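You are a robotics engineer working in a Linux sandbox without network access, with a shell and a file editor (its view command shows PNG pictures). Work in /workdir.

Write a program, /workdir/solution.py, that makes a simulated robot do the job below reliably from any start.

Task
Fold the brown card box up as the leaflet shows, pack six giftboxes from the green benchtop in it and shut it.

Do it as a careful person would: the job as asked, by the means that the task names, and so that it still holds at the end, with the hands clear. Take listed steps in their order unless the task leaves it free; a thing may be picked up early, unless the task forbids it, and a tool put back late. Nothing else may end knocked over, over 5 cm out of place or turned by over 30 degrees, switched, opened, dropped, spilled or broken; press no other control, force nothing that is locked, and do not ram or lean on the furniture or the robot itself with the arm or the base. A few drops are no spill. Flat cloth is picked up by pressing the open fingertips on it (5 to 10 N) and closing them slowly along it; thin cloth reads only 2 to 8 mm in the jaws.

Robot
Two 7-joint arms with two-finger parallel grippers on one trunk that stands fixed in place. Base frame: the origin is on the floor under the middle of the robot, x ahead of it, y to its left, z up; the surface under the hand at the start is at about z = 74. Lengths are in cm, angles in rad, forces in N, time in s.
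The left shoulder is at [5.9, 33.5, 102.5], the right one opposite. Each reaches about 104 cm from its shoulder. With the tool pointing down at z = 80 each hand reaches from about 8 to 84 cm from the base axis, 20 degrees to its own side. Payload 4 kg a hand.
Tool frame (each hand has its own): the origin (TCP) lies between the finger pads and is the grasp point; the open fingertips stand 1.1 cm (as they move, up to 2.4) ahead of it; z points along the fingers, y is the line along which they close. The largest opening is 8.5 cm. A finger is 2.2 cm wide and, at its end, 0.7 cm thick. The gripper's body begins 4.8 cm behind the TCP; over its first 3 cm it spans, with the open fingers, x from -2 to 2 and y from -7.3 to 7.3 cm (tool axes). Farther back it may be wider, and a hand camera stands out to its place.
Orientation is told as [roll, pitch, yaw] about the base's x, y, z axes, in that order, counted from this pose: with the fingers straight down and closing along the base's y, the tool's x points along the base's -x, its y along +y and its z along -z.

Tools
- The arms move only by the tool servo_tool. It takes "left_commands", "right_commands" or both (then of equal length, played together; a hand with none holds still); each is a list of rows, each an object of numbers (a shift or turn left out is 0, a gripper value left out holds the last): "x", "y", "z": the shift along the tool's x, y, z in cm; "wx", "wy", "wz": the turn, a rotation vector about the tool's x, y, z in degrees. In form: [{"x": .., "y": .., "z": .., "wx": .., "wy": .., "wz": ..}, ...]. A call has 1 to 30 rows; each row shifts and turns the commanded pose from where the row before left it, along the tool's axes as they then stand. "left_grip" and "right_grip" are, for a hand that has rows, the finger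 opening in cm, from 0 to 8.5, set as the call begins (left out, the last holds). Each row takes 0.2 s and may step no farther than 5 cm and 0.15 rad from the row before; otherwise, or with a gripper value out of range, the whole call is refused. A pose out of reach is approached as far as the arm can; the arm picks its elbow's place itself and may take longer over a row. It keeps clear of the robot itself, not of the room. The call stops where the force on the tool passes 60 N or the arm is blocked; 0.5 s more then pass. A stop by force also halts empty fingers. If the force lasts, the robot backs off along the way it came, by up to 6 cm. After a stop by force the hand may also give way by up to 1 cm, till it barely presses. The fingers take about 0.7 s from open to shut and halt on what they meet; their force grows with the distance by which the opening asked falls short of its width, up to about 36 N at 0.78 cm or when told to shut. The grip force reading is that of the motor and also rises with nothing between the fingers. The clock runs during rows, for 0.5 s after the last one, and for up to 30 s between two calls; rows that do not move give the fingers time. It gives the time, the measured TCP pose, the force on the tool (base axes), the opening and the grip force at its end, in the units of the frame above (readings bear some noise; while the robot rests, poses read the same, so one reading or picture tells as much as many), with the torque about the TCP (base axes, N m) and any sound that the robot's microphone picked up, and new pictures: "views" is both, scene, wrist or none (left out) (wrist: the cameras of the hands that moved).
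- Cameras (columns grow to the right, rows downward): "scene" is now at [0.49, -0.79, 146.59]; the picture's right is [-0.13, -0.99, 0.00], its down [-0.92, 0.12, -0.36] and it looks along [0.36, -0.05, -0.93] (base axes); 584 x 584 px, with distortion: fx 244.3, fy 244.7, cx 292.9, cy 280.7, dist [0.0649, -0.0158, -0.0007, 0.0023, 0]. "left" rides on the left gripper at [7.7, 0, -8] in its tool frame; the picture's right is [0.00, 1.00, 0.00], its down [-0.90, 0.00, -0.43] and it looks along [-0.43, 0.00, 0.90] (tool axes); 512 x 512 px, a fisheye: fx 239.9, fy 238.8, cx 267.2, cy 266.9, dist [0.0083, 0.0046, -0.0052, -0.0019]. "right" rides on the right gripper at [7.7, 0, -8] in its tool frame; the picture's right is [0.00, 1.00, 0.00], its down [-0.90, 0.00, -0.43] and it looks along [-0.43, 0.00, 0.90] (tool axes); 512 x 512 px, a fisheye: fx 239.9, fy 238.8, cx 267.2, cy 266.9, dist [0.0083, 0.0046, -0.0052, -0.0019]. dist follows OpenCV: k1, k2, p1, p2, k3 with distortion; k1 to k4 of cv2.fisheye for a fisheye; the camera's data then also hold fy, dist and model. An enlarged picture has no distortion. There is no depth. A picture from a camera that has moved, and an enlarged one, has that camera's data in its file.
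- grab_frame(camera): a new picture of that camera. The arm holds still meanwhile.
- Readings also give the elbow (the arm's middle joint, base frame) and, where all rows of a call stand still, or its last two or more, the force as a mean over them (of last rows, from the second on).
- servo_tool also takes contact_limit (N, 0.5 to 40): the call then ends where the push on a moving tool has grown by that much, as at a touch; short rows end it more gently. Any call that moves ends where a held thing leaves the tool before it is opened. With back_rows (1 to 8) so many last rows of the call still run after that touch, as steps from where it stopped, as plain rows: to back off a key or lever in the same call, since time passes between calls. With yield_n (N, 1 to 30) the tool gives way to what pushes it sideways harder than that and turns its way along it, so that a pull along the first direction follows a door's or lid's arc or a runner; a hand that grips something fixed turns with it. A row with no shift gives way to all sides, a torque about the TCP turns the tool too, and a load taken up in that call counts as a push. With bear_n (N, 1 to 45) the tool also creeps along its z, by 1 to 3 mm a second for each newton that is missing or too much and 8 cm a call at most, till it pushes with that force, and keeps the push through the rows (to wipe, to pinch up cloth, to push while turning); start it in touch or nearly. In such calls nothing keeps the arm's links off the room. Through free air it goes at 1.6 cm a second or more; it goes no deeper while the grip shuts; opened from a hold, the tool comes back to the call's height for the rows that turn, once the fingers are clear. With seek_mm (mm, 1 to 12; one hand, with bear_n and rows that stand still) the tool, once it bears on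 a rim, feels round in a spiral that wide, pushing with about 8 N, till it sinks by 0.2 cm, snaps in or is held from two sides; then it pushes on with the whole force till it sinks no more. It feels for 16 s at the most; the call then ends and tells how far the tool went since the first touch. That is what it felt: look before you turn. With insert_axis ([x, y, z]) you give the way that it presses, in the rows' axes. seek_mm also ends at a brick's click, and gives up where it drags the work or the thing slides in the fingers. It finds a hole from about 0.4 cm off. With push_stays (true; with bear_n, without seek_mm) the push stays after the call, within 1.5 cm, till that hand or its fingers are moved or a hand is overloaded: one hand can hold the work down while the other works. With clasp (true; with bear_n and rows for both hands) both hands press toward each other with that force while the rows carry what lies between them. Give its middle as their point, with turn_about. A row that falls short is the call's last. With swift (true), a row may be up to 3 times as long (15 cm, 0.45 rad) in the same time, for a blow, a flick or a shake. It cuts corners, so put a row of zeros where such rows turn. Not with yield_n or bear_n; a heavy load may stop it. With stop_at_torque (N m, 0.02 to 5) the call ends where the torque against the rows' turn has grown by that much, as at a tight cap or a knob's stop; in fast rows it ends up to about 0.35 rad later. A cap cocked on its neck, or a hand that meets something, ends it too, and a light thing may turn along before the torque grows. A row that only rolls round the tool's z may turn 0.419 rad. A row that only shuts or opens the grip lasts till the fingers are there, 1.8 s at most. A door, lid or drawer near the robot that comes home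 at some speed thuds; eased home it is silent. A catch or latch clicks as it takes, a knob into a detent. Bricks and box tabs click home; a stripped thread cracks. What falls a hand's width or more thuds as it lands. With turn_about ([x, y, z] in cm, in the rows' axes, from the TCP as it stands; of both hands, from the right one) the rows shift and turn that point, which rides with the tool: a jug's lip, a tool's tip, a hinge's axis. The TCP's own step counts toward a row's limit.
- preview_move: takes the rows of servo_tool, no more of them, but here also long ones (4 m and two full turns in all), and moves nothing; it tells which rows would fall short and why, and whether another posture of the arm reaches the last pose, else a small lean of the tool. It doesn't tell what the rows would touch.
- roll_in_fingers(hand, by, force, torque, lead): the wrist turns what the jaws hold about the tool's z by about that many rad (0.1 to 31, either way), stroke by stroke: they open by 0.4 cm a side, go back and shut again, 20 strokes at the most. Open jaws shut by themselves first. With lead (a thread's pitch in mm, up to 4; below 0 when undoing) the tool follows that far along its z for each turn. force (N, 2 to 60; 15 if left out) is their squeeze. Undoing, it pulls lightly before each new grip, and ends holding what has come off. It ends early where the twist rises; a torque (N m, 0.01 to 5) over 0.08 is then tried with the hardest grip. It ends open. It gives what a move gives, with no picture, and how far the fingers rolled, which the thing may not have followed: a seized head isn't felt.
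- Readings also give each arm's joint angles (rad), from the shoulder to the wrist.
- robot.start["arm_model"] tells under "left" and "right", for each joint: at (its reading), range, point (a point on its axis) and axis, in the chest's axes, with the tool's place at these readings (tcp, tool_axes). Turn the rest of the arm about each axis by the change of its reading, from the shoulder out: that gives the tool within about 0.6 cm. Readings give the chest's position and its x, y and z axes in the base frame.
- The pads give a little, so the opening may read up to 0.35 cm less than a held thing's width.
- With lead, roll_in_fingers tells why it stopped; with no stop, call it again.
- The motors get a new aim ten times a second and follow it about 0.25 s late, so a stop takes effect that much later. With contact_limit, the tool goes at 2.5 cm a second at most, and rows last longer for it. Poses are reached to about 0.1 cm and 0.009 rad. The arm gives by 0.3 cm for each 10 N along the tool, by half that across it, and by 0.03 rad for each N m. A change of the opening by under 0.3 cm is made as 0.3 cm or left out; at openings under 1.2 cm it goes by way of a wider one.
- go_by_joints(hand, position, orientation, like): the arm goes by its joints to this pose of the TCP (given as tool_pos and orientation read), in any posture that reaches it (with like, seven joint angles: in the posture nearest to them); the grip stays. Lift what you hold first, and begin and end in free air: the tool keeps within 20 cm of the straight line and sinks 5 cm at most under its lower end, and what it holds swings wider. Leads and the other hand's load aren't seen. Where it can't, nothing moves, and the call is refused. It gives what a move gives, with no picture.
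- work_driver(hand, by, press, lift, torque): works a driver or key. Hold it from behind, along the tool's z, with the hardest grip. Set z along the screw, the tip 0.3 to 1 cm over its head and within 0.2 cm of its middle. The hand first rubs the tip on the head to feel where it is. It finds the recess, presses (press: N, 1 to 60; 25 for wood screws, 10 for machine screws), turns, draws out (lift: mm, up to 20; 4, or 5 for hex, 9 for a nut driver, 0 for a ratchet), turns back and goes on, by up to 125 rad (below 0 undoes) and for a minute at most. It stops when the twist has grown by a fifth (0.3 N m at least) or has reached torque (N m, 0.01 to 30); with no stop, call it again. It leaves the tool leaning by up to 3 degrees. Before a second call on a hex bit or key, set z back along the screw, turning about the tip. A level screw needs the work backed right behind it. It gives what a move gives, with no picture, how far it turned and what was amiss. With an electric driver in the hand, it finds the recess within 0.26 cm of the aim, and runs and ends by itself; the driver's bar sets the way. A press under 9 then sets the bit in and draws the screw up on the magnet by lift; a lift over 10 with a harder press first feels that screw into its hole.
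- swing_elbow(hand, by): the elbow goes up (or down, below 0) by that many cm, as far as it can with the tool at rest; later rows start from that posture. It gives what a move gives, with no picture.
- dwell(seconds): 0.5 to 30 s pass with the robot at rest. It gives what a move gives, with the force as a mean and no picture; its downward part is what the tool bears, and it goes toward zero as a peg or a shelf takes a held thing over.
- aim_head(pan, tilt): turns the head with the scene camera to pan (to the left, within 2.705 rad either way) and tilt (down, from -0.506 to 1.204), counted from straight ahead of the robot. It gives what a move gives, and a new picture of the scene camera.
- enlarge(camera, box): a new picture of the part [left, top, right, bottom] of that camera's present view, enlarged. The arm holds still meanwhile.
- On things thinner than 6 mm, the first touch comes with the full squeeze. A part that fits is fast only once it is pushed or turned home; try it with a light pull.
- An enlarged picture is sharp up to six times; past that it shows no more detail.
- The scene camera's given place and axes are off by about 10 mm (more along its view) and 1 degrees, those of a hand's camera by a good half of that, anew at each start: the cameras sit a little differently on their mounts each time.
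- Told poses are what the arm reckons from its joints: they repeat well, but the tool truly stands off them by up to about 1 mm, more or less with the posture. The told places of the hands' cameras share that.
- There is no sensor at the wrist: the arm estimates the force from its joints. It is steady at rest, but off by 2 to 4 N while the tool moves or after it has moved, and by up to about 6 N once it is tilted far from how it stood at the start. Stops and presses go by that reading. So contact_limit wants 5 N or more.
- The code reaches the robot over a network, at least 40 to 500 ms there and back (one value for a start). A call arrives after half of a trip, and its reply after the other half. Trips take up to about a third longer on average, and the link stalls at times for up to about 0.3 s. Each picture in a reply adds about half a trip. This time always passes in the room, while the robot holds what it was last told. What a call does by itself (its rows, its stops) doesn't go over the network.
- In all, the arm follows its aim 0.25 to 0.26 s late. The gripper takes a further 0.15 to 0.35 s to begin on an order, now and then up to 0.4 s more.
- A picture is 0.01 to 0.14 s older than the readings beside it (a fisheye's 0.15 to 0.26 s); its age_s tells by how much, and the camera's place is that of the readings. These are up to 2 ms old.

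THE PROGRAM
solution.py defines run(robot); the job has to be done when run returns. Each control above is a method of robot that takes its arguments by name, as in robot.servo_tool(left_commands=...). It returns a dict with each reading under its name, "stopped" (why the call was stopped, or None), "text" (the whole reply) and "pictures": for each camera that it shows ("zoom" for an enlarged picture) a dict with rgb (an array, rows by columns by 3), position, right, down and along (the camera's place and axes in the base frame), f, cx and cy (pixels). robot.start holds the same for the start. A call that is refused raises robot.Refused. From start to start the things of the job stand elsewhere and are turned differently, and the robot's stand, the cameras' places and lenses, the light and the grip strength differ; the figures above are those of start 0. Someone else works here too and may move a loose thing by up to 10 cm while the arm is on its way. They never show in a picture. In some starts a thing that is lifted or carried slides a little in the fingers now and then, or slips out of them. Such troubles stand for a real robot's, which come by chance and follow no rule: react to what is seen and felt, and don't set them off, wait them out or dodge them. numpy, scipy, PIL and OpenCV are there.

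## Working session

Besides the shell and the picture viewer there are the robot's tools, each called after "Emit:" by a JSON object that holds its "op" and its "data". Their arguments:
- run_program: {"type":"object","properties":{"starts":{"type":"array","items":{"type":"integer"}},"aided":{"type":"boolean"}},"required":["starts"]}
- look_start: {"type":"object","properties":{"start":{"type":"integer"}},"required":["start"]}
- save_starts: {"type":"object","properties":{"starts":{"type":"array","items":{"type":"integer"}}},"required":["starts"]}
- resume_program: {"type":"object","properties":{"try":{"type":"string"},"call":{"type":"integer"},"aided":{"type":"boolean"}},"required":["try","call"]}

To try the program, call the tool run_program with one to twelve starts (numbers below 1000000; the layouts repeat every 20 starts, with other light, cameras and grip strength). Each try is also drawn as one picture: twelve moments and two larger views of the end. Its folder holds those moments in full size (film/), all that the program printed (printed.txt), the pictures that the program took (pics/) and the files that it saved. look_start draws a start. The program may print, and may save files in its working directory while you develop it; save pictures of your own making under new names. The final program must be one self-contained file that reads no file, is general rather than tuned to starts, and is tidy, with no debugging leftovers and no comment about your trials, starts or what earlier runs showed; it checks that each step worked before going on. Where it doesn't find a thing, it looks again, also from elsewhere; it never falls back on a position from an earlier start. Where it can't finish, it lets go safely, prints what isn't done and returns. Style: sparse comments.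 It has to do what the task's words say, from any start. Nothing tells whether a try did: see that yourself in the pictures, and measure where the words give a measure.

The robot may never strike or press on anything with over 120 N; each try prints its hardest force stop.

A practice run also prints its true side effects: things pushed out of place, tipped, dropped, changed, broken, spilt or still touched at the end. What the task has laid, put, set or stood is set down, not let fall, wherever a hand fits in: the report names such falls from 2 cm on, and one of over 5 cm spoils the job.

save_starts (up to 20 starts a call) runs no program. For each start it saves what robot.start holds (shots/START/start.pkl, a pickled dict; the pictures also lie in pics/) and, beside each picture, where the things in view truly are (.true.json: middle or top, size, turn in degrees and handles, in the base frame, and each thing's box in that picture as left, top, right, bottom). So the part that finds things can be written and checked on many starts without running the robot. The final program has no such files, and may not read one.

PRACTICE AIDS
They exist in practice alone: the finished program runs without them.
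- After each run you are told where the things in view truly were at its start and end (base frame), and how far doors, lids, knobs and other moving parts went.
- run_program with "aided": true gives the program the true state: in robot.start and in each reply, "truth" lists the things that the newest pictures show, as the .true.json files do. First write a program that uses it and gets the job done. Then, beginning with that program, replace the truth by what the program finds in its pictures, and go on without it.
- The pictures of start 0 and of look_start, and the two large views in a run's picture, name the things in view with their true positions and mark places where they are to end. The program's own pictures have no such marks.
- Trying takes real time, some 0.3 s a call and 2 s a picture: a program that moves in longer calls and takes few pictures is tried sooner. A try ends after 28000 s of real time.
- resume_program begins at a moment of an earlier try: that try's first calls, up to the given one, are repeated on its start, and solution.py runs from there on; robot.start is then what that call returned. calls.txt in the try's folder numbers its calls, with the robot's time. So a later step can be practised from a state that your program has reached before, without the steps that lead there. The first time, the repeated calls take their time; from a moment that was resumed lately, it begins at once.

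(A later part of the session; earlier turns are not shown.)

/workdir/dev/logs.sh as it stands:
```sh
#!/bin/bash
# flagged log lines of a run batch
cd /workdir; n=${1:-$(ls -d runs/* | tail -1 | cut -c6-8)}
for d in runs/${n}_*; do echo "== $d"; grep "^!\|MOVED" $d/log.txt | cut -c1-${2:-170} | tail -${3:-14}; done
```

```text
truly, at the start (base frame, cm): brown card box middle [37.5, 0.0, 74.1], turned -84.0 degrees; giftbox middle [57.5, -19.9, 74.8], turned -57.0 degrees; brown card box inside top [37.6, 0.0, 74.3], turned -84.0 degrees; giftbox middle [38.2, -20.3, 74.8], turned -106.0 degrees; giftbox middle [38.2, 26.0, 74.8], turned -91.0 degrees; giftbox middle [28.1, -23.2, 74.8], turned -69.0 degrees; giftbox middle [47.7, 24.6, 74.8], turned -79.0 degrees; giftbox middle [30.2, 24.2, 74.8], turned -126.0 degrees; brown card box left lid wing middle [54.1, 13.1, 74.1], turned to 0.0 degrees (shut 90.0, open 0.0); brown card box left back ear middle [45.1, 13.0, 74.1], turned to 0.0 degrees (shut 90.0, open 0.0); brown card box left side middle [36.1, 12.0, 74.1], turned to 0.0 degrees (shut 90.0, open 0.0); brown card box lid middle [55.1, 2.0, 74.1], turned to 0.0 degrees (shut 90.0, open 0.0); brown card box back wall middle [46.5, 1.0, 74.1], turned to -0.0 degrees (shut 90.0, open 0.0); brown card box lid flap middle [63.2, 2.9, 74.1], turned to 0.0 degrees (shut 90.0, open 0.0); brown card box right back ear middle [47.8, -11.0, 74.1], turned to 0.0 degrees (shut 90.0, open 0.0); brown card box right side middle [38.8, -12.1, 74.1], turned to 0.0 degrees (shut 90.0, open 0.0)
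truly, at the end (base frame, cm): brown card box inside top [36.8, 0.2, 74.3], turned -84.0 degrees; brown card box right lid wing middle [38.1, -9.3, 76.3], turned to 94.3 degrees (shut 90.0, open 0.0); brown card box right side middle [37.7, -9.9, 76.1], turned to 89.7 degrees (shut 90.0, open 0.0); brown card box left lid wing middle [36.2, 9.8, 76.3], turned to 94.6 degrees (shut 90.0, open 0.0); brown card box left side middle [35.6, 10.3, 76.1], turned to 90.3 degrees (shut 90.0, open 0.0); brown card box lid middle [37.4, 0.3, 77.7], turned to 95.8 degrees (shut 90.0, open 0.0); brown card box back wall middle [43.9, 0.9, 76.1], turned to 87.0 degrees (shut 90.0, open 0.0); brown card box wall top middle [29.8, -0.5, 78.0], turned to 94.7 degrees (shut 90.0, open 0.0); brown card box lid flap middle [30.7, -0.4, 75.9], turned to 83.4 degrees (shut 90.0, open 0.0); brown card box inner wall middle [30.2, -0.5, 76.1], turned to 84.2 degrees (shut 90.0, open 0.0); brown card box front wall middle [29.5, -0.5, 76.1], turned to 89.3 degrees (shut 90.0, open 0.0); yellow earring card middle [42.7, -43.4, 77.5], turned -90.0 degrees; green earring card middle [36.9, -43.4, 77.5], turned -90.0 degrees; yellow earring card middle [48.5, -43.4, 77.5], turned -90.0 degrees; green earring card middle [42.7, -50.0, 77.5], turned -90.0 degrees; leaflet middle [77.7, -1.4, 87.3], turned -91.0 degrees
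truly, parts that move: brown card box left lid wing turns from 90 (shut) to 0 (open) degrees: 0 at the start, 0 to 160.7 on the way, 94.6 at the end; brown card box left back ear turns from 90 (shut) to 0 (open) degrees: 0 at the start, -44.9 to 154.5 on the way, 89.3 at the end; brown card box left side turns from 90 (shut) to 0 (open) degrees: 0 at the start, 0 to 150.5 on the way, 90.3 at the end; brown card box lid turns from 90 (shut) to 0 (open) degrees: 0 at the start, -0.3 to 95.9 on the way, 95.8 at the end; brown card box back wall turns from 90 (shut) to 0 (open) degrees: -0 at the start, -0.6 to 90.6 on the way, 87 at the end; brown card box lid flap turns from 90 (shut) to 0 (open) degrees: 0 at the start, 0 to 91.8 on the way, 83.4 at the end; brown card box right back ear turns from 90 (shut) to 0 (open) degrees: 0 at the start, -46.8 to 150.9 on the way, 89.3 at the end; brown card box right side turns from 90 (shut) to 0 (open) degrees: 0 at the start, 0 to 150.9 on the way, 89.7 at the end

start 0: the program ran to its end; ended at 774 s after 374 calls; force stops 0; side effects: none; picture: runs/059_start0/film.png
truly, at the start (base frame, cm): brown card box middle [42.2, 2.9, 74.1], turned -91.0 degrees; giftbox middle [28.6, 23.1, 74.8], turned -115.0 degrees; brown card box inside top [42.4, 2.9, 74.3], turned -91.0 degrees; giftbox middle [42.4, 23.7, 74.8], turned -90.0 degrees; giftbox middle [52.7, -21.5, 74.8], turned -63.0 degrees; giftbox middle [29.4, -20.5, 74.8], turned -96.0 degrees; giftbox middle [51.0, 22.2, 74.8], turned -61.0 degrees; giftbox middle [38.8, -16.4, 74.8], turned -116.0 degrees; brown card box right back ear middle [51.0, -9.3, 74.1], turned to 0.0 degrees (shut 90.0, open 0.0); brown card box right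 lid wing middle [60.0, -8.6, 74.1], turned to 0.0 degrees (shut 90.0, open 0.0); brown card box right side middle [42.0, -9.2, 74.1], turned to 0.0 degrees (shut 90.0, open 0.0); brown card box left back ear middle [51.5, 14.8, 74.1], turned to 0.0 degrees (shut 90.0, open 0.0); brown card box left side middle [42.5, 15.0, 74.1], turned to 0.0 degrees (shut 90.0, open 0.0); brown card box back wall middle [51.3, 2.8, 74.1], turned to -0.0 degrees (shut 90.0, open 0.0); brown card box lid middle [59.9, 2.6, 74.1], turned to 0.0 degrees (shut 90.0, open 0.0); brown card box right front ear middle [32.7, -9.0, 74.1], turned to 0.0 degrees (shut 90.0, open 0.0)
truly, at the end (base frame, cm): brown card box inside top [41.6, 2.6, 74.3], turned -91.0 degrees; brown card box left lid wing middle [42.0, 12.2, 76.5], turned to 94.6 degrees (shut 90.0, open 0.0); brown card box left side middle [41.5, 12.8, 76.1], turned to 89.8 degrees (shut 90.0, open 0.0); brown card box right lid wing middle [41.8, -7.0, 76.5], turned to 92.5 degrees (shut 90.0, open 0.0); brown card box right side middle [41.3, -7.5, 76.1], turned to 89.7 degrees (shut 90.0, open 0.0); brown card box lid middle [42.1, 2.6, 77.9], turned to 94.3 degrees (shut 90.0, open 0.0); brown card box back wall middle [48.7, 2.6, 76.1], turned to 86.8 degrees (shut 90.0, open 0.0); brown card box wall top middle [34.6, 2.7, 78.0], turned to 90.8 degrees (shut 90.0, open 0.0); brown card box lid flap middle [35.4, 2.7, 76.3], turned to 85.0 degrees (shut 90.0, open 0.0); brown card box inner wall middle [35.0, 2.7, 76.1], turned to 88.2 degrees (shut 90.0, open 0.0); brown card box front wall middle [34.2, 2.7, 76.1], turned to 89.2 degrees (shut 90.0, open 0.0); yellow earring card middle [47.6, -43.4, 77.5], turned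 -90.0 degrees; green earring card middle [41.8, -43.4, 77.5], turned -90.0 degrees; yellow earring card middle [53.4, -43.4, 77.5], turned -90.0 degrees; green earring card middle [47.6, -50.0, 77.5], turned -90.0 degrees; red earring card middle [41.8, -50.0, 77.5], turned -90.0 degrees
truly, parts that move: brown card box right back ear turns from 90 (shut) to 0 (open) degrees: 0 at the start, -34.6 to 150.8 on the way, 89.3 at the end; brown card box right lid wing turns from 90 (shut) to 0 (open) degrees: 0 at the start, 0 to 156.8 on the way, 92.5 at the end; brown card box right side turns from 90 (shut) to 0 (open) degrees: 0 at the start, 0 to 147.9 on the way, 89.7 at the end; brown card box left back ear turns from 90 (shut) to 0 (open) degrees: 0 at the start, -43.8 to 149.5 on the way, 89.3 at the end; brown card box left side turns from 90 (shut) to 0 (open) degrees: 0 at the start, 0 to 150.1 on the way, 89.8 at the end; brown card box back wall turns from 90 (shut) to 0 (open) degrees: -0 at the start, -0.5 to 90.6 on the way, 86.8 at the end; brown card box lid turns from 90 (shut) to 0 (open) degrees: 0 at the start, 0 to 94.3 on the way, 94.3 at the end; brown card box right front ear turns from 90 (shut) to 0 (open) degrees: 0 at the start, -34.6 to 155.7 on the way, 89.5 at the end

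start 3: the program ran to its end; ended at 835 s after 446 calls; force stops 1, the hardest at 60 N; side effects: none; picture: runs/059_start3/film.png
truly, at the start (base frame, cm): brown card box middle [51.9, -7.4, 74.1], turned -101.0 degrees; giftbox middle [49.1, 14.9, 74.8], turned -68.0 degrees; brown card box inside top [52.1, -7.4, 74.3], turned -101.0 degrees; giftbox middle [68.2, 7.6, 74.8], turned -95.0 degrees; giftbox middle [38.8, 15.4, 74.8], turned -97.0 degrees; giftbox middle [61.5, -26.5, 74.8], turned -87.0 degrees; giftbox middle [46.7, -25.7, 74.8], turned -110.0 degrees; giftbox middle [57.7, -32.7, 74.8], turned -94.0 degrees; brown card box left side middle [54.1, 4.5, 74.1], turned to 0.0 degrees (shut 90.0, open 0.0); brown card box left front ear middle [45.0, 6.2, 74.1], turned to 0.0 degrees (shut 90.0, open 0.0); brown card box left back ear middle [63.0, 2.9, 74.1], turned to 0.0 degrees (shut 90.0, open 0.0); brown card box front wall middle [42.9, -5.7, 74.1], turned to -0.0 degrees (shut 90.0, open 0.0); brown card box wall top middle [40.7, -5.3, 74.1], turned to -0.0 degrees (shut 90.0, open 0.0); brown card box back wall middle [60.9, -9.0, 74.1], turned to -0.0 degrees (shut 90.0, open 0.0); brown card box left lid wing middle [71.6, 0.3, 74.1], turned to 0.0 degrees (shut 90.0, open 0.0); brown card box inner wall middle [38.5, -4.9, 74.1], turned to 0.0 degrees (shut 90.0, open 0.0)
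truly, at the end (base frame, cm): brown card box inside top [49.0, -7.8, 74.3], turned -100.0 degrees; brown card box right lid wing middle [47.6, -17.3, 76.4], turned to 93.3 degrees (shut 90.0, open 0.0); brown card box right side middle [47.0, -17.7, 76.1], turned to 90.4 degrees (shut 90.0, open 0.0); brown card box left lid wing middle [51.0, 1.6, 76.4], turned to 94.8 degrees (shut 90.0, open 0.0); brown card box left side middle [50.6, 2.3, 76.1], turned to 89.8 degrees (shut 90.0, open 0.0); brown card box lid middle [49.5, -7.9, 77.9], turned to 94.7 degrees (shut 90.0, open 0.0); brown card box back wall middle [56.0, -9.0, 76.1], turned to 86.9 degrees (shut 90.0, open 0.0); brown card box wall top middle [42.1, -6.5, 78.1], turned to 84.1 degrees (shut 90.0, open 0.0); brown card box lid flap middle [42.9, -6.7, 76.2], turned to 84.7 degrees (shut 90.0, open 0.0); brown card box inner wall middle [42.4, -6.6, 76.2], turned to 94.8 degrees (shut 90.0, open 0.0); brown card box front wall middle [41.7, -6.5, 76.1], turned to 89.2 degrees (shut 90.0, open 0.0); green earring card middle [51.9, -48.4, 77.5], turned -90.0 degrees; yellow earring card middle [57.7, -48.4, 77.5], turned -90.0 degrees; yellow earring card middle [63.5, -48.4, 77.5], turned -90.0 degrees; red earring card middle [51.9, -55.0, 77.5], turned -90.0 degrees; green earring card middle [57.7, -55.0, 77.5], turned -90.0 degrees
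truly, parts that move: brown card box left side turns from 90 (shut) to 0 (open) degrees: 0 at the start, 0 to 149.1 on the way, 89.8 at the end; brown card box left front ear turns from 90 (shut) to 0 (open) degrees: 0 at the start, -39.6 to 152.5 on the way, 89.5 at the end; brown card box left back ear turns from 90 (shut) to 0 (open) degrees: 0 at the start, -39.6 to 150.5 on the way, 89.3 at the end; brown card box front wall turns from 90 (shut) to 0 (open) degrees: -0 at the start, -0 to 90.8 on the way, 89.2 at the end; brown card box wall top turns from 90 (shut) to 0 (open) degrees: -0 at the start, -0 to 98.2 on the way, 84.1 at the end; brown card box back wall turns from 90 (shut) to 0 (open) degrees: -0 at the start, -0.7 to 90.6 on the way, 86.9 at the end; brown card box left lid wing turns from 90 (shut) to 0 (open) degrees: 0 at the start, 0 to 161.5 on the way, 94.8 at the end; brown card box inner wall turns from 90 (shut) to 0 (open) degrees: 0 at the start, 0 to 103.8 on the way, 94.8 at the end

start 4: the program ran to its end; ended at 680 s after 368 calls; force stops 0; side effects: none; picture: runs/059_start4/film.png
truly, at the start (base frame, cm): brown card box middle [48.1, -3.3, 74.1], turned -96.0 degrees; giftbox middle [47.2, 18.7, 74.8], turned -69.0 degrees; brown card box inside top [48.2, -3.4, 74.3], turned -96.0 degrees; giftbox middle [35.0, -22.8, 74.8], turned -115.0 degrees; giftbox middle [36.6, 20.5, 74.8], turned -101.0 degrees; giftbox middle [45.9, -25.0, 74.8], turned -94.0 degrees; giftbox middle [61.3, 13.0, 74.8], turned -88.0 degrees; giftbox middle [58.4, -23.4, 74.8], turned -107.0 degrees; yellow earring card middle [52.7, -43.4, 77.5], turned -90.0 degrees; yellow earring card middle [58.5, -43.4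, 77.5], turned -90.0 degrees; green earring card middle [46.9, -43.4, 77.5], turned -90.0 degrees; green earring card middle [52.7, -50.0, 77.5], turned -90.0 degrees; red earring card middle [58.5, -50.0, 77.5], turned -90.0 degrees; red earring card middle [46.9, -50.0, 77.5], turned -90.0 degrees; card holder middle [53.0, -50.0, 74.8], turned -90.0 degrees; brown card box left side middle [49.4, 8.7, 74.1], turned to 0.0 degrees (shut 90.0, open 0.0)
truly, at the end (base frame, cm): brown card box inside top [47.4, -2.6, 74.3], turned -96.0 degrees; brown card box right lid wing middle [46.7, -12.1, 76.4], turned to 94.2 degrees (shut 90.0, open 0.0); brown card box right side middle [46.2, -12.6, 76.1], turned to 90.2 degrees (shut 90.0, open 0.0); brown card box left lid wing middle [48.7, 7.0, 76.3], turned to 92.4 degrees (shut 90.0, open 0.0); brown card box left side middle [48.2, 7.6, 76.1], turned to 89.4 degrees (shut 90.0, open 0.0); brown card box lid middle [47.9, -2.6, 77.8], turned to 95.1 degrees (shut 90.0, open 0.0); brown card box back wall middle [54.4, -3.3, 76.1], turned to 86.9 degrees (shut 90.0, open 0.0); brown card box wall top middle [40.4, -1.8, 78.0], turned to 91.7 degrees (shut 90.0, open 0.0); brown card box lid flap middle [41.2, -1.9, 76.0], turned to 84.2 degrees (shut 90.0, open 0.0); brown card box inner wall middle [40.7, -1.9, 76.1], turned to 87.3 degrees (shut 90.0, open 0.0); brown card box front wall middle [40.0, -1.8, 76.1], turned to 89.2 degrees (shut 90.0, open 0.0); green earring card middle [46.9, -43.4, 77.5], turned -90.0 degrees; yellow earring card middle [52.7, -43.4, 77.5], turned -90.0 degrees; yellow earring card middle [58.5, -43.4, 77.5], turned -90.0 degrees; red earring card middle [46.9, -50.0, 77.5],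 turned -90.0 degrees; green earring card middle [52.7, -50.0, 77.5], turned -90.0 degrees
truly, parts that move: brown card box left side turns from 90 (shut) to 0 (open) degrees: 0 at the start, 0 to 146.5 on the way, 89.4 at the end; brown card box left back ear turns from 90 (shut) to 0 (open) degrees: 0 at the start, -28.3 to 151.9 on the way, 89.3 at the end; brown card box right back ear turns from 90 (shut) to 0 (open) degrees: 0 at the start, -48.8 to 150.7 on the way, 89.3 at the end; brown card box left lid wing turns from 90 (shut) to 0 (open) degrees: 0 at the start, 0 to 157.1 on the way, 92.4 at the end; brown card box right lid wing turns from 90 (shut) to 0 (open) degrees: 0 at the start, 0 to 160.2 on the way, 94.2 at the end; brown card box right side turns from 90 (shut) to 0 (open) degrees: 0 at the start, 0 to 151.5 on the way, 90.2 at the end; brown card box back wall turns from 90 (shut) to 0 (open) degrees: -0 at the start, -0.7 to 90.6 on the way, 86.9 at the end; brown card box lid turns from 90 (shut) to 0 (open) degrees: 0 at the start, -0.1 to 95.1 on the way, 95.1 at the end

start 8: the program ran to its end; ended at 673 s after 364 calls; force stops 0; side effects: none; picture: runs/059_start8/film.png
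truly, at the start (base frame, cm): brown card box middle [49.4, -4.4, 74.1], turned -84.0 degrees; giftbox middle [42.0, 14.5, 74.8], turned -91.0 degrees; brown card box inside top [49.6, -4.3, 74.3], turned -84.0 degrees; giftbox middle [49.2, 20.9, 74.8], turned -125.0 degrees; giftbox middle [42.9, -25.6, 74.8], turned -115.0 degrees; giftbox middle [56.2, -23.7, 74.8], turned -62.0 degrees; giftbox middle [35.7, -24.0, 74.8], turned -82.0 degrees; giftbox middle [56.6, 23.5, 74.8], turned -111.0 degrees; brown card box right side middle [50.7, -16.4, 74.1], turned to 0.0 degrees (shut 90.0, open 0.0); brown card box right front ear middle [41.5, -17.4, 74.1], turned to 0.0 degrees (shut 90.0, open 0.0); brown card box right back ear middle [59.7, -15.4, 74.1], turned to 0.0 degrees (shut 90.0, open 0.0); brown card box left side middle [48.1, 7.7, 74.1], turned to 0.0 degrees (shut 90.0, open 0.0); brown card box left front ear middle [38.9, 6.6, 74.1], turned to 0.0 degrees (shut 90.0, open 0.0); green earring card middle [46.9, -43.4, 77.5], turned -90.0 degrees; yellow earring card middle [52.7, -43.4, 77.5], turned -90.0 degrees; yellow earring card middle [58.5, -43.4, 77.5], turned -90.0 degrees
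truly, at the end (base frame, cm): brown card box inside top [44.9, -4.6, 74.3], turned -83.0 degrees; brown card box left lid wing middle [44.1, 5.0, 76.3], turned to 93.7 degrees (shut 90.0, open 0.0); brown card box left side middle [43.5, 5.5, 76.1], turned to 89.7 degrees (shut 90.0, open 0.0); brown card box right lid wing middle [46.5, -14.1, 76.3], turned to 94.0 degrees (shut 90.0, open 0.0); brown card box right side middle [46.1, -14.7, 76.1], turned to 90.0 degrees (shut 90.0, open 0.0); brown card box lid middle [45.5, -4.5, 77.8], turned to 95.2 degrees (shut 90.0, open 0.0); brown card box back wall middle [52.0, -3.7, 76.1], turned to 86.9 degrees (shut 90.0, open 0.0); brown card box wall top middle [38.0, -5.5, 78.1], turned to 90.7 degrees (shut 90.0, open 0.0); brown card box lid flap middle [38.8, -5.4, 76.0], turned to 84.1 degrees (shut 90.0, open 0.0); brown card box inner wall middle [38.4, -5.4, 76.1], turned to 88.2 degrees (shut 90.0, open 0.0); brown card box front wall middle [37.6, -5.5, 76.1], turned to 89.2 degrees (shut 90.0, open 0.0); yellow earring card middle [52.7, -43.4, 77.5], turned -90.0 degrees; green earring card middle [46.9, -43.4, 77.5], turned -90.0 degrees; yellow earring card middle [58.5, -43.4, 77.5], turned -90.0 degrees; green earring card middle [52.7, -50.0, 77.5], turned -90.0 degrees; red earring card middle [46.9, -50.0, 77.5], turned -90.0 degrees
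truly, parts that move: brown card box right side turns from 90 (shut) to 0 (open) degrees: 0 at the start, 0 to 149.4 on the way, 90 at the end; brown card box right front ear turns from 90 (shut) to 0 (open) degrees: 0 at the start, -40.8 to 154.9 on the way, 89.5 at the end; brown card box right back ear turns from 90 (shut) to 0 (open) degrees: 0 at the start, -40.8 to 153.1 on the way, 89.3 at the end; brown card box left side turns from 90 (shut) to 0 (open) degrees: 0 at the start, 0 to 149.3 on the way, 89.7 at the end; brown card box left front ear turns from 90 (shut) to 0 (open) degrees: 0 at the start, -40.5 to 153 on the way, 89.5 at the end; brown card box left back ear turns from 90 (shut) to 0 (open) degrees: 0 at the start, -40.4 to 151.3 on the way, 89.3 at the end; brown card box left lid wing turns from 90 (shut) to 0 (open) degrees: 0 at the start, 0 to 158.9 on the way, 93.7 at the end; brown card box right lid wing turns from 90 (shut) to 0 (open) degrees: 0 at the start, 0 to 159.6 on the way, 94 at the end

start 11: the program ran to its end; ended at 698 s after 364 calls; force stops 0; side effects: none; picture: runs/059_start11/film.png
truly, at the start (base frame, cm): brown card box middle [49.0, -8.2, 74.1], turned -79.0 degrees; giftbox middle [59.6, 14.0, 74.8], turned -95.0 degrees; brown card box inside top [49.2, -8.2, 74.3], turned -79.0 degrees; giftbox middle [58.4, -27.6, 74.8], turned -72.0 degrees; giftbox middle [49.3, -27.9, 74.8], turned -76.0 degrees; giftbox middle [42.1, -34.5, 74.8], turned -120.0 degrees; giftbox middle [53.1, 15.0, 74.8], turned -95.0 degrees; giftbox middle [44.2, 15.4, 74.8], turned -99.0 degrees; brown card box right side middle [51.4, -20.1, 74.1], turned to 0.0 degrees (shut 90.0, open 0.0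); brown card box right back ear middle [60.2, -18.3, 74.1], turned to 0.0 degrees (shut 90.0, open 0.0); brown card box right front ear middle [42.3, -21.9, 74.1], turned to 0.0 degrees (shut 90.0, open 0.0); brown card box right lid wing middle [68.8, -15.7, 74.1], turned to 0.0 degrees (shut 90.0, open 0.0); brown card box back wall middle [57.9, -6.5, 74.1], turned to -0.0 degrees (shut 90.0, open 0.0); brown card box front wall middle [40.0, -10.0, 74.1], turned to -0.0 degrees (shut 90.0, open 0.0); brown card box left side middle [46.6, 3.6, 74.1], turned to 0.0 degrees (shut 90.0, open 0.0); green earring card middle [51.8, -53.4, 77.5], turned -90.0 degrees
truly, at the end (base frame, cm): brown card box inside top [44.1, -9.1, 74.3], turned -78.0 degrees; brown card box right lid wing middle [46.4, -18.4, 76.3], turned to 93.9 degrees (shut 90.0, open 0.0); brown card box right side middle [46.0, -19.1, 76.1], turned to 89.7 degrees (shut 90.0, open 0.0); brown card box left lid wing middle [42.4, 0.3, 76.3], turned to 93.6 degrees (shut 90.0, open 0.0); brown card box left side middle [41.7, 0.7, 76.1], turned to 90.4 degrees (shut 90.0, open 0.0); brown card box lid middle [44.6, -9.0, 77.8], turned to 95.3 degrees (shut 90.0, open 0.0); brown card box back wall middle [51.0, -7.6, 76.1], turned to 86.9 degrees (shut 90.0, open 0.0); brown card box wall top middle [37.2, -10.6, 78.1], turned to 90.7 degrees (shut 90.0, open 0.0); brown card box lid flap middle [38.0, -10.5, 76.0], turned to 84.0 degrees (shut 90.0, open 0.0); brown card box inner wall middle [37.6, -10.5, 76.1], turned to 88.2 degrees (shut 90.0, open 0.0); brown card box front wall middle [36.9, -10.7, 76.1], turned to 89.2 degrees (shut 90.0, open 0.0); green earring card middle [51.8, -53.4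, 77.5], turned -90.0 degrees; yellow earring card middle [57.6, -53.4, 77.5], turned -90.0 degrees; yellow earring card middle [63.4, -53.4, 77.5], turned -90.0 degrees; red earring card middle [51.8, -60.0, 77.5], turned -90.0 degrees; green earring card middle [57.6, -60.0, 77.5], turned -90.0 degrees
truly, parts that move: brown card box right side turns from 90 (shut) to 0 (open) degrees: 0 at the start, 0 to 148.5 on the way, 89.7 at the end; brown card box right back ear turns from 90 (shut) to 0 (open) degrees: 0 at the start, -37.2 to 152.7 on the way, 89.3 at the end; brown card box right front ear turns from 90 (shut) to 0 (open) degrees: 0 at the start, -37.2 to 153.7 on the way, 89.5 at the end; brown card box right lid wing turns from 90 (shut) to 0 (open) degrees: 0 at the start, 0 to 159.6 on the way, 93.9 at the end; brown card box back wall turns from 90 (shut) to 0 (open) degrees: -0 at the start, -0.5 to 90.5 on the way, 86.9 at the end; brown card box front wall turns from 90 (shut) to 0 (open) degrees: -0 at the start, -0 to 90.7 on the way, 89.2 at the end; brown card box left side turns from 90 (shut) to 0 (open) degrees: 0 at the start, 0 to 150.7 on the way, 90.4 at the end; brown card box left back ear turns from 90 (shut) to 0 (open) degrees: 0 at the start, -45.8 to 151.5 on the way, 89.3 at the end

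start 12: the program ran to its end; ended at 672 s after 363 calls; force stops 0; side effects: none; picture: runs/059_start12/film.png
truly, at the start (base frame, cm): brown card box middle [50.3, 2.7, 74.1], turned -105.0 degrees; giftbox middle [45.8, 27.0, 74.8], turned -107.0 degrees; brown card box inside top [50.5, 2.7, 74.3], turned -105.0 degrees; giftbox middle [56.3, -20.8, 74.8], turned -85.0 degrees; giftbox middle [54.1, 21.9, 74.8], turned -96.0 degrees; giftbox middle [47.2, -25.0, 74.8], turned -77.0 degrees; giftbox middle [67.4, 23.9, 74.8], turned -66.0 degrees; giftbox middle [38.9, -20.4, 74.8], turned -58.0 degrees; brown card box right back ear middle [55.9, -11.3, 74.1], turned to 0.0 degrees (shut 90.0, open 0.0); brown card box left front ear middle [44.6, 16.8, 74.1], turned to 0.0 degrees (shut 90.0, open 0.0); brown card box right side middle [47.2, -9.0, 74.1], turned to 0.0 degrees (shut 90.0, open 0.0); brown card box left side middle [53.5, 14.4, 74.1], turned to 0.0 degrees (shut 90.0, open 0.0); brown card box right lid wing middle [64.8, -12.8, 74.1], turned to 0.0 degrees (shut 90.0, open 0.0); green earring card middle [51.9, -43.4, 77.5], turned -90.0 degrees; brown card box right front ear middle [38.2, -6.5, 74.1], turned to 0.0 degrees (shut 90.0, open 0.0); yellow earring card middle [57.7, -43.4, 77.5], turned -90.0 degrees
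truly, at the end (base frame, cm): brown card box middle [45.9, 4.0, 74.1], turned -105.0 degrees; brown card box inside top [46.1, 4.0, 74.3], turned -105.0 degrees; brown card box right lid wing middle [43.8, -5.3, 76.4], turned to 95.2 degrees (shut 90.0, open 0.0); brown card box right side middle [43.2, -5.8, 76.1], turned to 90.1 degrees (shut 90.0, open 0.0); brown card box left lid wing middle [49.0, 13.2, 76.4], turned to 92.3 degrees (shut 90.0, open 0.0); brown card box left side middle [48.6, 13.8, 76.1], turned to 89.6 degrees (shut 90.0, open 0.0); brown card box lid middle [46.6, 3.8, 77.9], turned to 94.5 degrees (shut 90.0, open 0.0); brown card box back wall middle [52.9, 2.1, 76.1], turned to 86.9 degrees (shut 90.0, open 0.0); brown card box wall top middle [39.3, 5.8, 78.0], turned to 90.8 degrees (shut 90.0, open 0.0); brown card box lid flap middle [40.1, 5.6, 76.2], turned to 84.7 degrees (shut 90.0, open 0.0); brown card box inner wall middle [39.7, 5.7, 76.1], turned to 88.2 degrees (shut 90.0, open 0.0); brown card box front wall middle [39.0, 5.9, 76.1], turned to 89.2 degrees (shut 90.0, open 0.0); green earring card middle [51.9, -43.4, 77.5], turned -90.0 degrees; yellow earring card middle [57.7, -43.4, 77.5], turned -90.0 degrees; yellow earring card middle [63.5, -43.4, 77.5], turned -90.0 degrees; red earring card middle [51.9, -50.0, 77.5], turned -90.0 degrees
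truly, parts that move: brown card box right back ear turns from 90 (shut) to 0 (open) degrees: 0 at the start, -40.6 to 155 on the way, 89.3 at the end; brown card box left front ear turns from 90 (shut) to 0 (open) degrees: 0 at the start, -27.9 to 151.1 on the way, 89.5 at the end; brown card box right side turns from 90 (shut) to 0 (open) degrees: 0 at the start, 0 to 149.3 on the way, 90.1 at the end; brown card box left side turns from 90 (shut) to 0 (open) degrees: 0 at the start, 0 to 146.3 on the way, 89.6 at the end; brown card box right lid wing turns from 90 (shut) to 0 (open) degrees: 0 at the start, 0 to 161.8 on the way, 95.2 at the end; brown card box right front ear turns from 90 (shut) to 0 (open) degrees: 0 at the start, -40.7 to 153.8 on the way, 89.5 at the end; brown card box left back ear turns from 90 (shut) to 0 (open) degrees: 0 at the start, -27.9 to 152.6 on the way, 89.2 at the end; brown card box left lid wing turns from 90 (shut) to 0 (open) degrees: 0 at the start, 0 to 156.5 on the way, 92.3 at the end

start 15: the program ran to its end; ended at 754 s after 363 calls; force stops 0; side effects: none; picture: runs/059_start15/film.png
truly, at the start (base frame, cm): brown card box middle [51.0, 4.5, 74.1], turned -110.0 degrees; giftbox middle [45.8, -15.8, 74.8], turned -88.0 degrees; brown card box inside top [51.1, 4.5, 74.3], turned -110.0 degrees; giftbox middle [68.4, 20.9, 74.8], turned -93.0 degrees; giftbox middle [41.1, 27.9, 74.8], turned -83.0 degrees; giftbox middle [54.7, -20.5, 74.8], turned -79.0 degrees; giftbox middle [61.9, -18.5, 74.8], turned -101.0 degrees; giftbox middle [48.7, 27.0, 74.8], turned -81.0 degrees; brown card box right side middle [46.9, -6.9, 74.1], turned to 0.0 degrees (shut 90.0, open 0.0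); brown card box left front ear middle [46.4, 19.1, 74.1], turned to 0.0 degrees (shut 90.0, open 0.0); brown card box right front ear middle [38.2, -3.7, 74.1], turned to 0.0 degrees (shut 90.0, open 0.0); brown card box right back ear middle [55.4, -9.9, 74.1], turned to 0.0 degrees (shut 90.0, open 0.0); brown card box left side middle [55.1, 15.9, 74.1], turned to 0.0 degrees (shut 90.0, open 0.0); brown card box front wall middle [42.4, 7.6, 74.1], turned to -0.0 degrees (shut 90.0, open 0.0); brown card box wall top middle [40.2, 8.4, 74.1], turned to -0.0 degrees (shut 90.0, open 0.0); brown card box inner wall middle [38.1, 9.2, 74.1], turned to 0.0 degrees (shut 90.0, open 0.0)
truly, at the end (base frame, cm): brown card box inside top [46.5, 6.4, 74.3], turned -110.0 degrees; brown card box right lid wing middle [43.5, -2.8, 76.4], turned to 93.2 degrees (shut 90.0, open 0.0); brown card box right side middle [42.9, -3.1, 76.1], turned to 89.9 degrees (shut 90.0, open 0.0); brown card box left lid wing middle [50.2, 15.3, 76.4], turned to 93.1 degrees (shut 90.0, open 0.0); brown card box left side middle [49.9, 16.0, 76.1], turned to 90.1 degrees (shut 90.0, open 0.0); brown card box lid middle [47.0, 6.2, 77.8], turned to 94.8 degrees (shut 90.0, open 0.0); brown card box back wall middle [53.2, 3.9, 76.1], turned to 86.9 degrees (shut 90.0, open 0.0); brown card box wall top middle [39.9, 8.8, 78.1], turned to 90.0 degrees (shut 90.0, open 0.0); brown card box lid flap middle [40.7, 8.5, 76.1], turned to 84.5 degrees (shut 90.0, open 0.0); brown card box inner wall middle [40.3, 8.7, 76.1], turned to 89.0 degrees (shut 90.0, open 0.0); brown card box front wall middle [39.6, 8.9, 76.1], turned to 89.2 degrees (shut 90.0, open 0.0); green earring card middle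 [51.8, -38.4, 77.5], turned -90.0 degrees; yellow earring card middle [57.6, -38.4, 77.5], turned -90.0 degrees; yellow earring card middle [63.4, -38.4, 77.5], turned -90.0 degrees; red earring card middle [51.8, -45.0, 77.5], turned -90.0 degrees; green earring card middle [57.6, -45.0, 77.5], turned -90.0 degrees
truly, parts that move: brown card box right side turns from 90 (shut) to 0 (open) degrees: 0 at the start, 0 to 150.4 on the way, 89.9 at the end; brown card box left front ear turns from 90 (shut) to 0 (open) degrees: 0 at the start, -33.2 to 152.9 on the way, 89.5 at the end; brown card box right front ear turns from 90 (shut) to 0 (open) degrees: 0 at the start, -44.8 to 150.9 on the way, 89.5 at the end; brown card box right back ear turns from 90 (shut) to 0 (open) degrees: 0 at the start, -44.8 to 151.5 on the way, 89.3 at the end; brown card box left side turns from 90 (shut) to 0 (open) degrees: 0 at the start, 0 to 147.6 on the way, 90.1 at the end; brown card box front wall turns from 90 (shut) to 0 (open) degrees: -0 at the start, -0 to 90.7 on the way, 89.2 at the end; brown card box wall top turns from 90 (shut) to 0 (open) degrees: -0 at the start, -0 to 98.3 on the way, 90 at the end; brown card box inner wall turns from 90 (shut) to 0 (open) degrees: 0 at the start, 0 to 108.9 on the way, 89 at the end
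```

```bash
cd /workdir; dev/logs.sh 059 190 16
```

```text
== runs/059_start0
![128] glance sh0.98 err(0.3 -0.1)-0.3   
!RETREAT ['pack:1149', 'pack_one:1089'] the giftbox has moved
!DONE 374 calls 1187s S:90/90 EF:90/90 EB:89/89 F:89/91/88 B:87/94/85 W:95/92
== runs/059_start11
![320] gifts seen 6 known 6 true 6 1.0@(3 5 -2)
!DONE 364 calls 1088s S:90/90 EF:90/90 EB:89/89 F:89/91/88 B:87/95/84 W:94/94
== runs/059_start12
!  [152] take_sides:838 left hand out of reach, approached as far as the arm can: row 6 (row 6: joint 4 at its end (1 is at the shoulder); short by 0.5 cm and 0.017 rad)
!DONE 363 calls 1001s S:90/90 EF:90/90 EB:89/89 F:89/91/88 B:87/94/85 W:92/95
== runs/059_start13
 [9] survey sh0.96 MOVED(-1.1 0.2)-0 err(-0.7 0.2)+0.5   
![287] gifts seen 5 known 6 true 6 1.4@(3 4 -1)
!DONE 365 calls 1100s S:90/90 EF:90/90 EB:89/89 F:89/95/84 B:87/96/83 W:95/94
== runs/059_start14
!DONE 366 calls 1189s S:90/90 EF:90/90 EB:89/89 F:89/90/90 B:87/95/85 W:93/95
== runs/059_start15
!DONE 363 calls 1136s S:90/90 EF:90/90 EB:89/89 F:89/90/89 B:87/95/84 W:93/93
== runs/059_start19
 [11] survey sh0.96 MOVED(0.9 0.8)+1 err(0.2 -0.2)+2.0   
!  [112] take_sides:838 left hand out of reach, approached as far as the arm can: row 7 (row 7: joint 6 at its end (1 is at the shoulder); short by 0.8 cm and 0.087 rad)
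!RETREAT ['pack:1149', 'pack_one:1096'] missed the giftbox
!  [310] carry:1109 stopped in row 6 (right hand): the held thing left the tool; the commanded pose is now the measured one
!RETREAT ['pack:1149', 'pack_one:1099', 'carry:1109'] stopped in row 6 (right hand): the held thing left the tool;
!DONE 396 calls 1240s S:90/90 EF:90/90 EB:89/89 F:89/94/85 B:87/95/84 W:94/93
== runs/059_start3
!  [155] lock_front:945 stopped in row 10 (right hand): the force on the tool passed its limit at 60 N (the readings are from after the stop); the commanded pose is now the measured one
!RETREAT ['lock_front:945'] stopped in row 10 (right hand): the force on the tool passed
 [201] look sh0.86 MOVED(2.5 -0.4)+1 err(-0.1 -0.2)+1.0 tilt=2(0) | S:91/89 EB:87/86 B:?/1/0 
!  raise_back (35.0 -2.6 3.0) room -2.0 rank 4 
!  [210] take_sides:840 right hand out of reach, approached as far as the arm can: row 1 (row 1: joint 4 at its end (1 is at the shoulder); short by 1.0 cm and 0.0 rad)
!RETREAT ['raise_back:969', 'take_sides:840'] a hand fell short
!  raise_back (35.0 -2.6 3.0) room -2.1 rank 4 
!  [224] take_sides:840 right hand out of reach, approached as far as the arm can: row 2 (row 2: joint 4 at its end (1 is at the shoulder); short by 1.0 cm and 0.0 rad)
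!RETREAT ['raise_back:969', 'take_sides:840'] a hand fell short
!  raise_back (35.0 -2.7 3.0) room -2.1 rank 4 
!DONE 446 calls 1219s S:90/90 EF:90/90 EB:89/89 F:89/84/95 B:87/95/85 W:95/93
== runs/059_start4
!DONE 368 calls 1063s S:89/90 EF:90/90 EB:89/89 F:89/92/87 B:87/95/84 W:92/94
== runs/059_start7
!  [108] take_sides:838 right hand out of reach, approached as far as the arm can: row 6 (row 6: joint 6 at its end (1 is at the shoulder); short by 0.6 cm and 0.052 rad)
![233] look sh0.99 err(0.1 -0.0)-0.4 back wall=39 lid flap=29(48) | S:90/90 EB:88/88 B:?/0/48 W:96/95 
![247] look sh0.99 err(0.1 -0.0)+0.4 back wall=39 lid flap=28(50) | S:90/90 EB:88/88 B:?/0/50 W:96/95 
![261] look sh0.99 err(0.0 -0.0)+0.4 back wall=39 lid flap=25(52) | S:90/90 EB:88/88 B:?/0/52 W:95/95 
![275] look sh0.99 err(0.1 0.0)+0.1 back wall=39 lid flap=25(53) | S:90/90 EB:88/88 B:?/0/53 W:95/95 
!CRASH ['ensure:1265'] GiveUp('lid flap at 25 degrees')
== runs/059_start8
!DONE 364 calls 1071s S:90/90 EF:90/90 EB:89/89 F:89/91/88 B:87/95/84 W:94/94
```

```bash
cd /workdir; cat dev/vs.py; python3 dev/vs.py 059_start7 560 2 233l 233r 233ln 233rn; grep -h "lid flap=" runs/05[249]_*/log.txt | grep -o "lid flap=[0-9]*([0-9]*)" | tr '\n' ' '
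```

```text
# vs.py RUN size cols N[l|r][n=no overlay][v=votes]...
import sys; sys.path.insert(0, '/workdir/dev')
from off import *
run = sys.argv[1]; size = int(sys.argv[2]); ims = []
for a in sys.argv[4:]:
    n = int(a.rstrip('lrnv'))
    for s in shots_at(run, n):
        if 'l' in a and s.hand == -1 or 'r' in a and s.hand == 1: continue
        if 'v' in a: im = cv2.resize(np.dstack([127 + 127 * s.card] * 2 + [127 + 127 * np.maximum(s.card, s.red)]).astype('u1'), (size, size))
        else: im = draw(s, None if 'n' in a else load(run, n)['box'], size=size, lines='n' not in a)
        cv2.putText(im, f"{n}{NAME[s.hand][0]}", (3, 16), 0, 0.6, (0, 255, 255), 1); ims.append(im)
sheet(ims, int(sys.argv[3]))
lid flap=48(49) lid flap=46(48) lid flap=46(49) lid flap=48(49) lid flap=40(48) lid flap=47(49) lid flap=46(49) lid flap=45(49) lid flap=49(49) lid flap=48(49) lid flap=47(49) lid flap=48(49) lid flap=49(48) lid flap=46(48) lid flap=46(49) lid flap=49(49) lid flap=48(49) lid flap=48(49) lid flap=48(48) lid flap=43(48) lid flap=29(48) lid flap=28(50) lid flap=25(52) lid flap=25(53) lid flap=48(49) 
```

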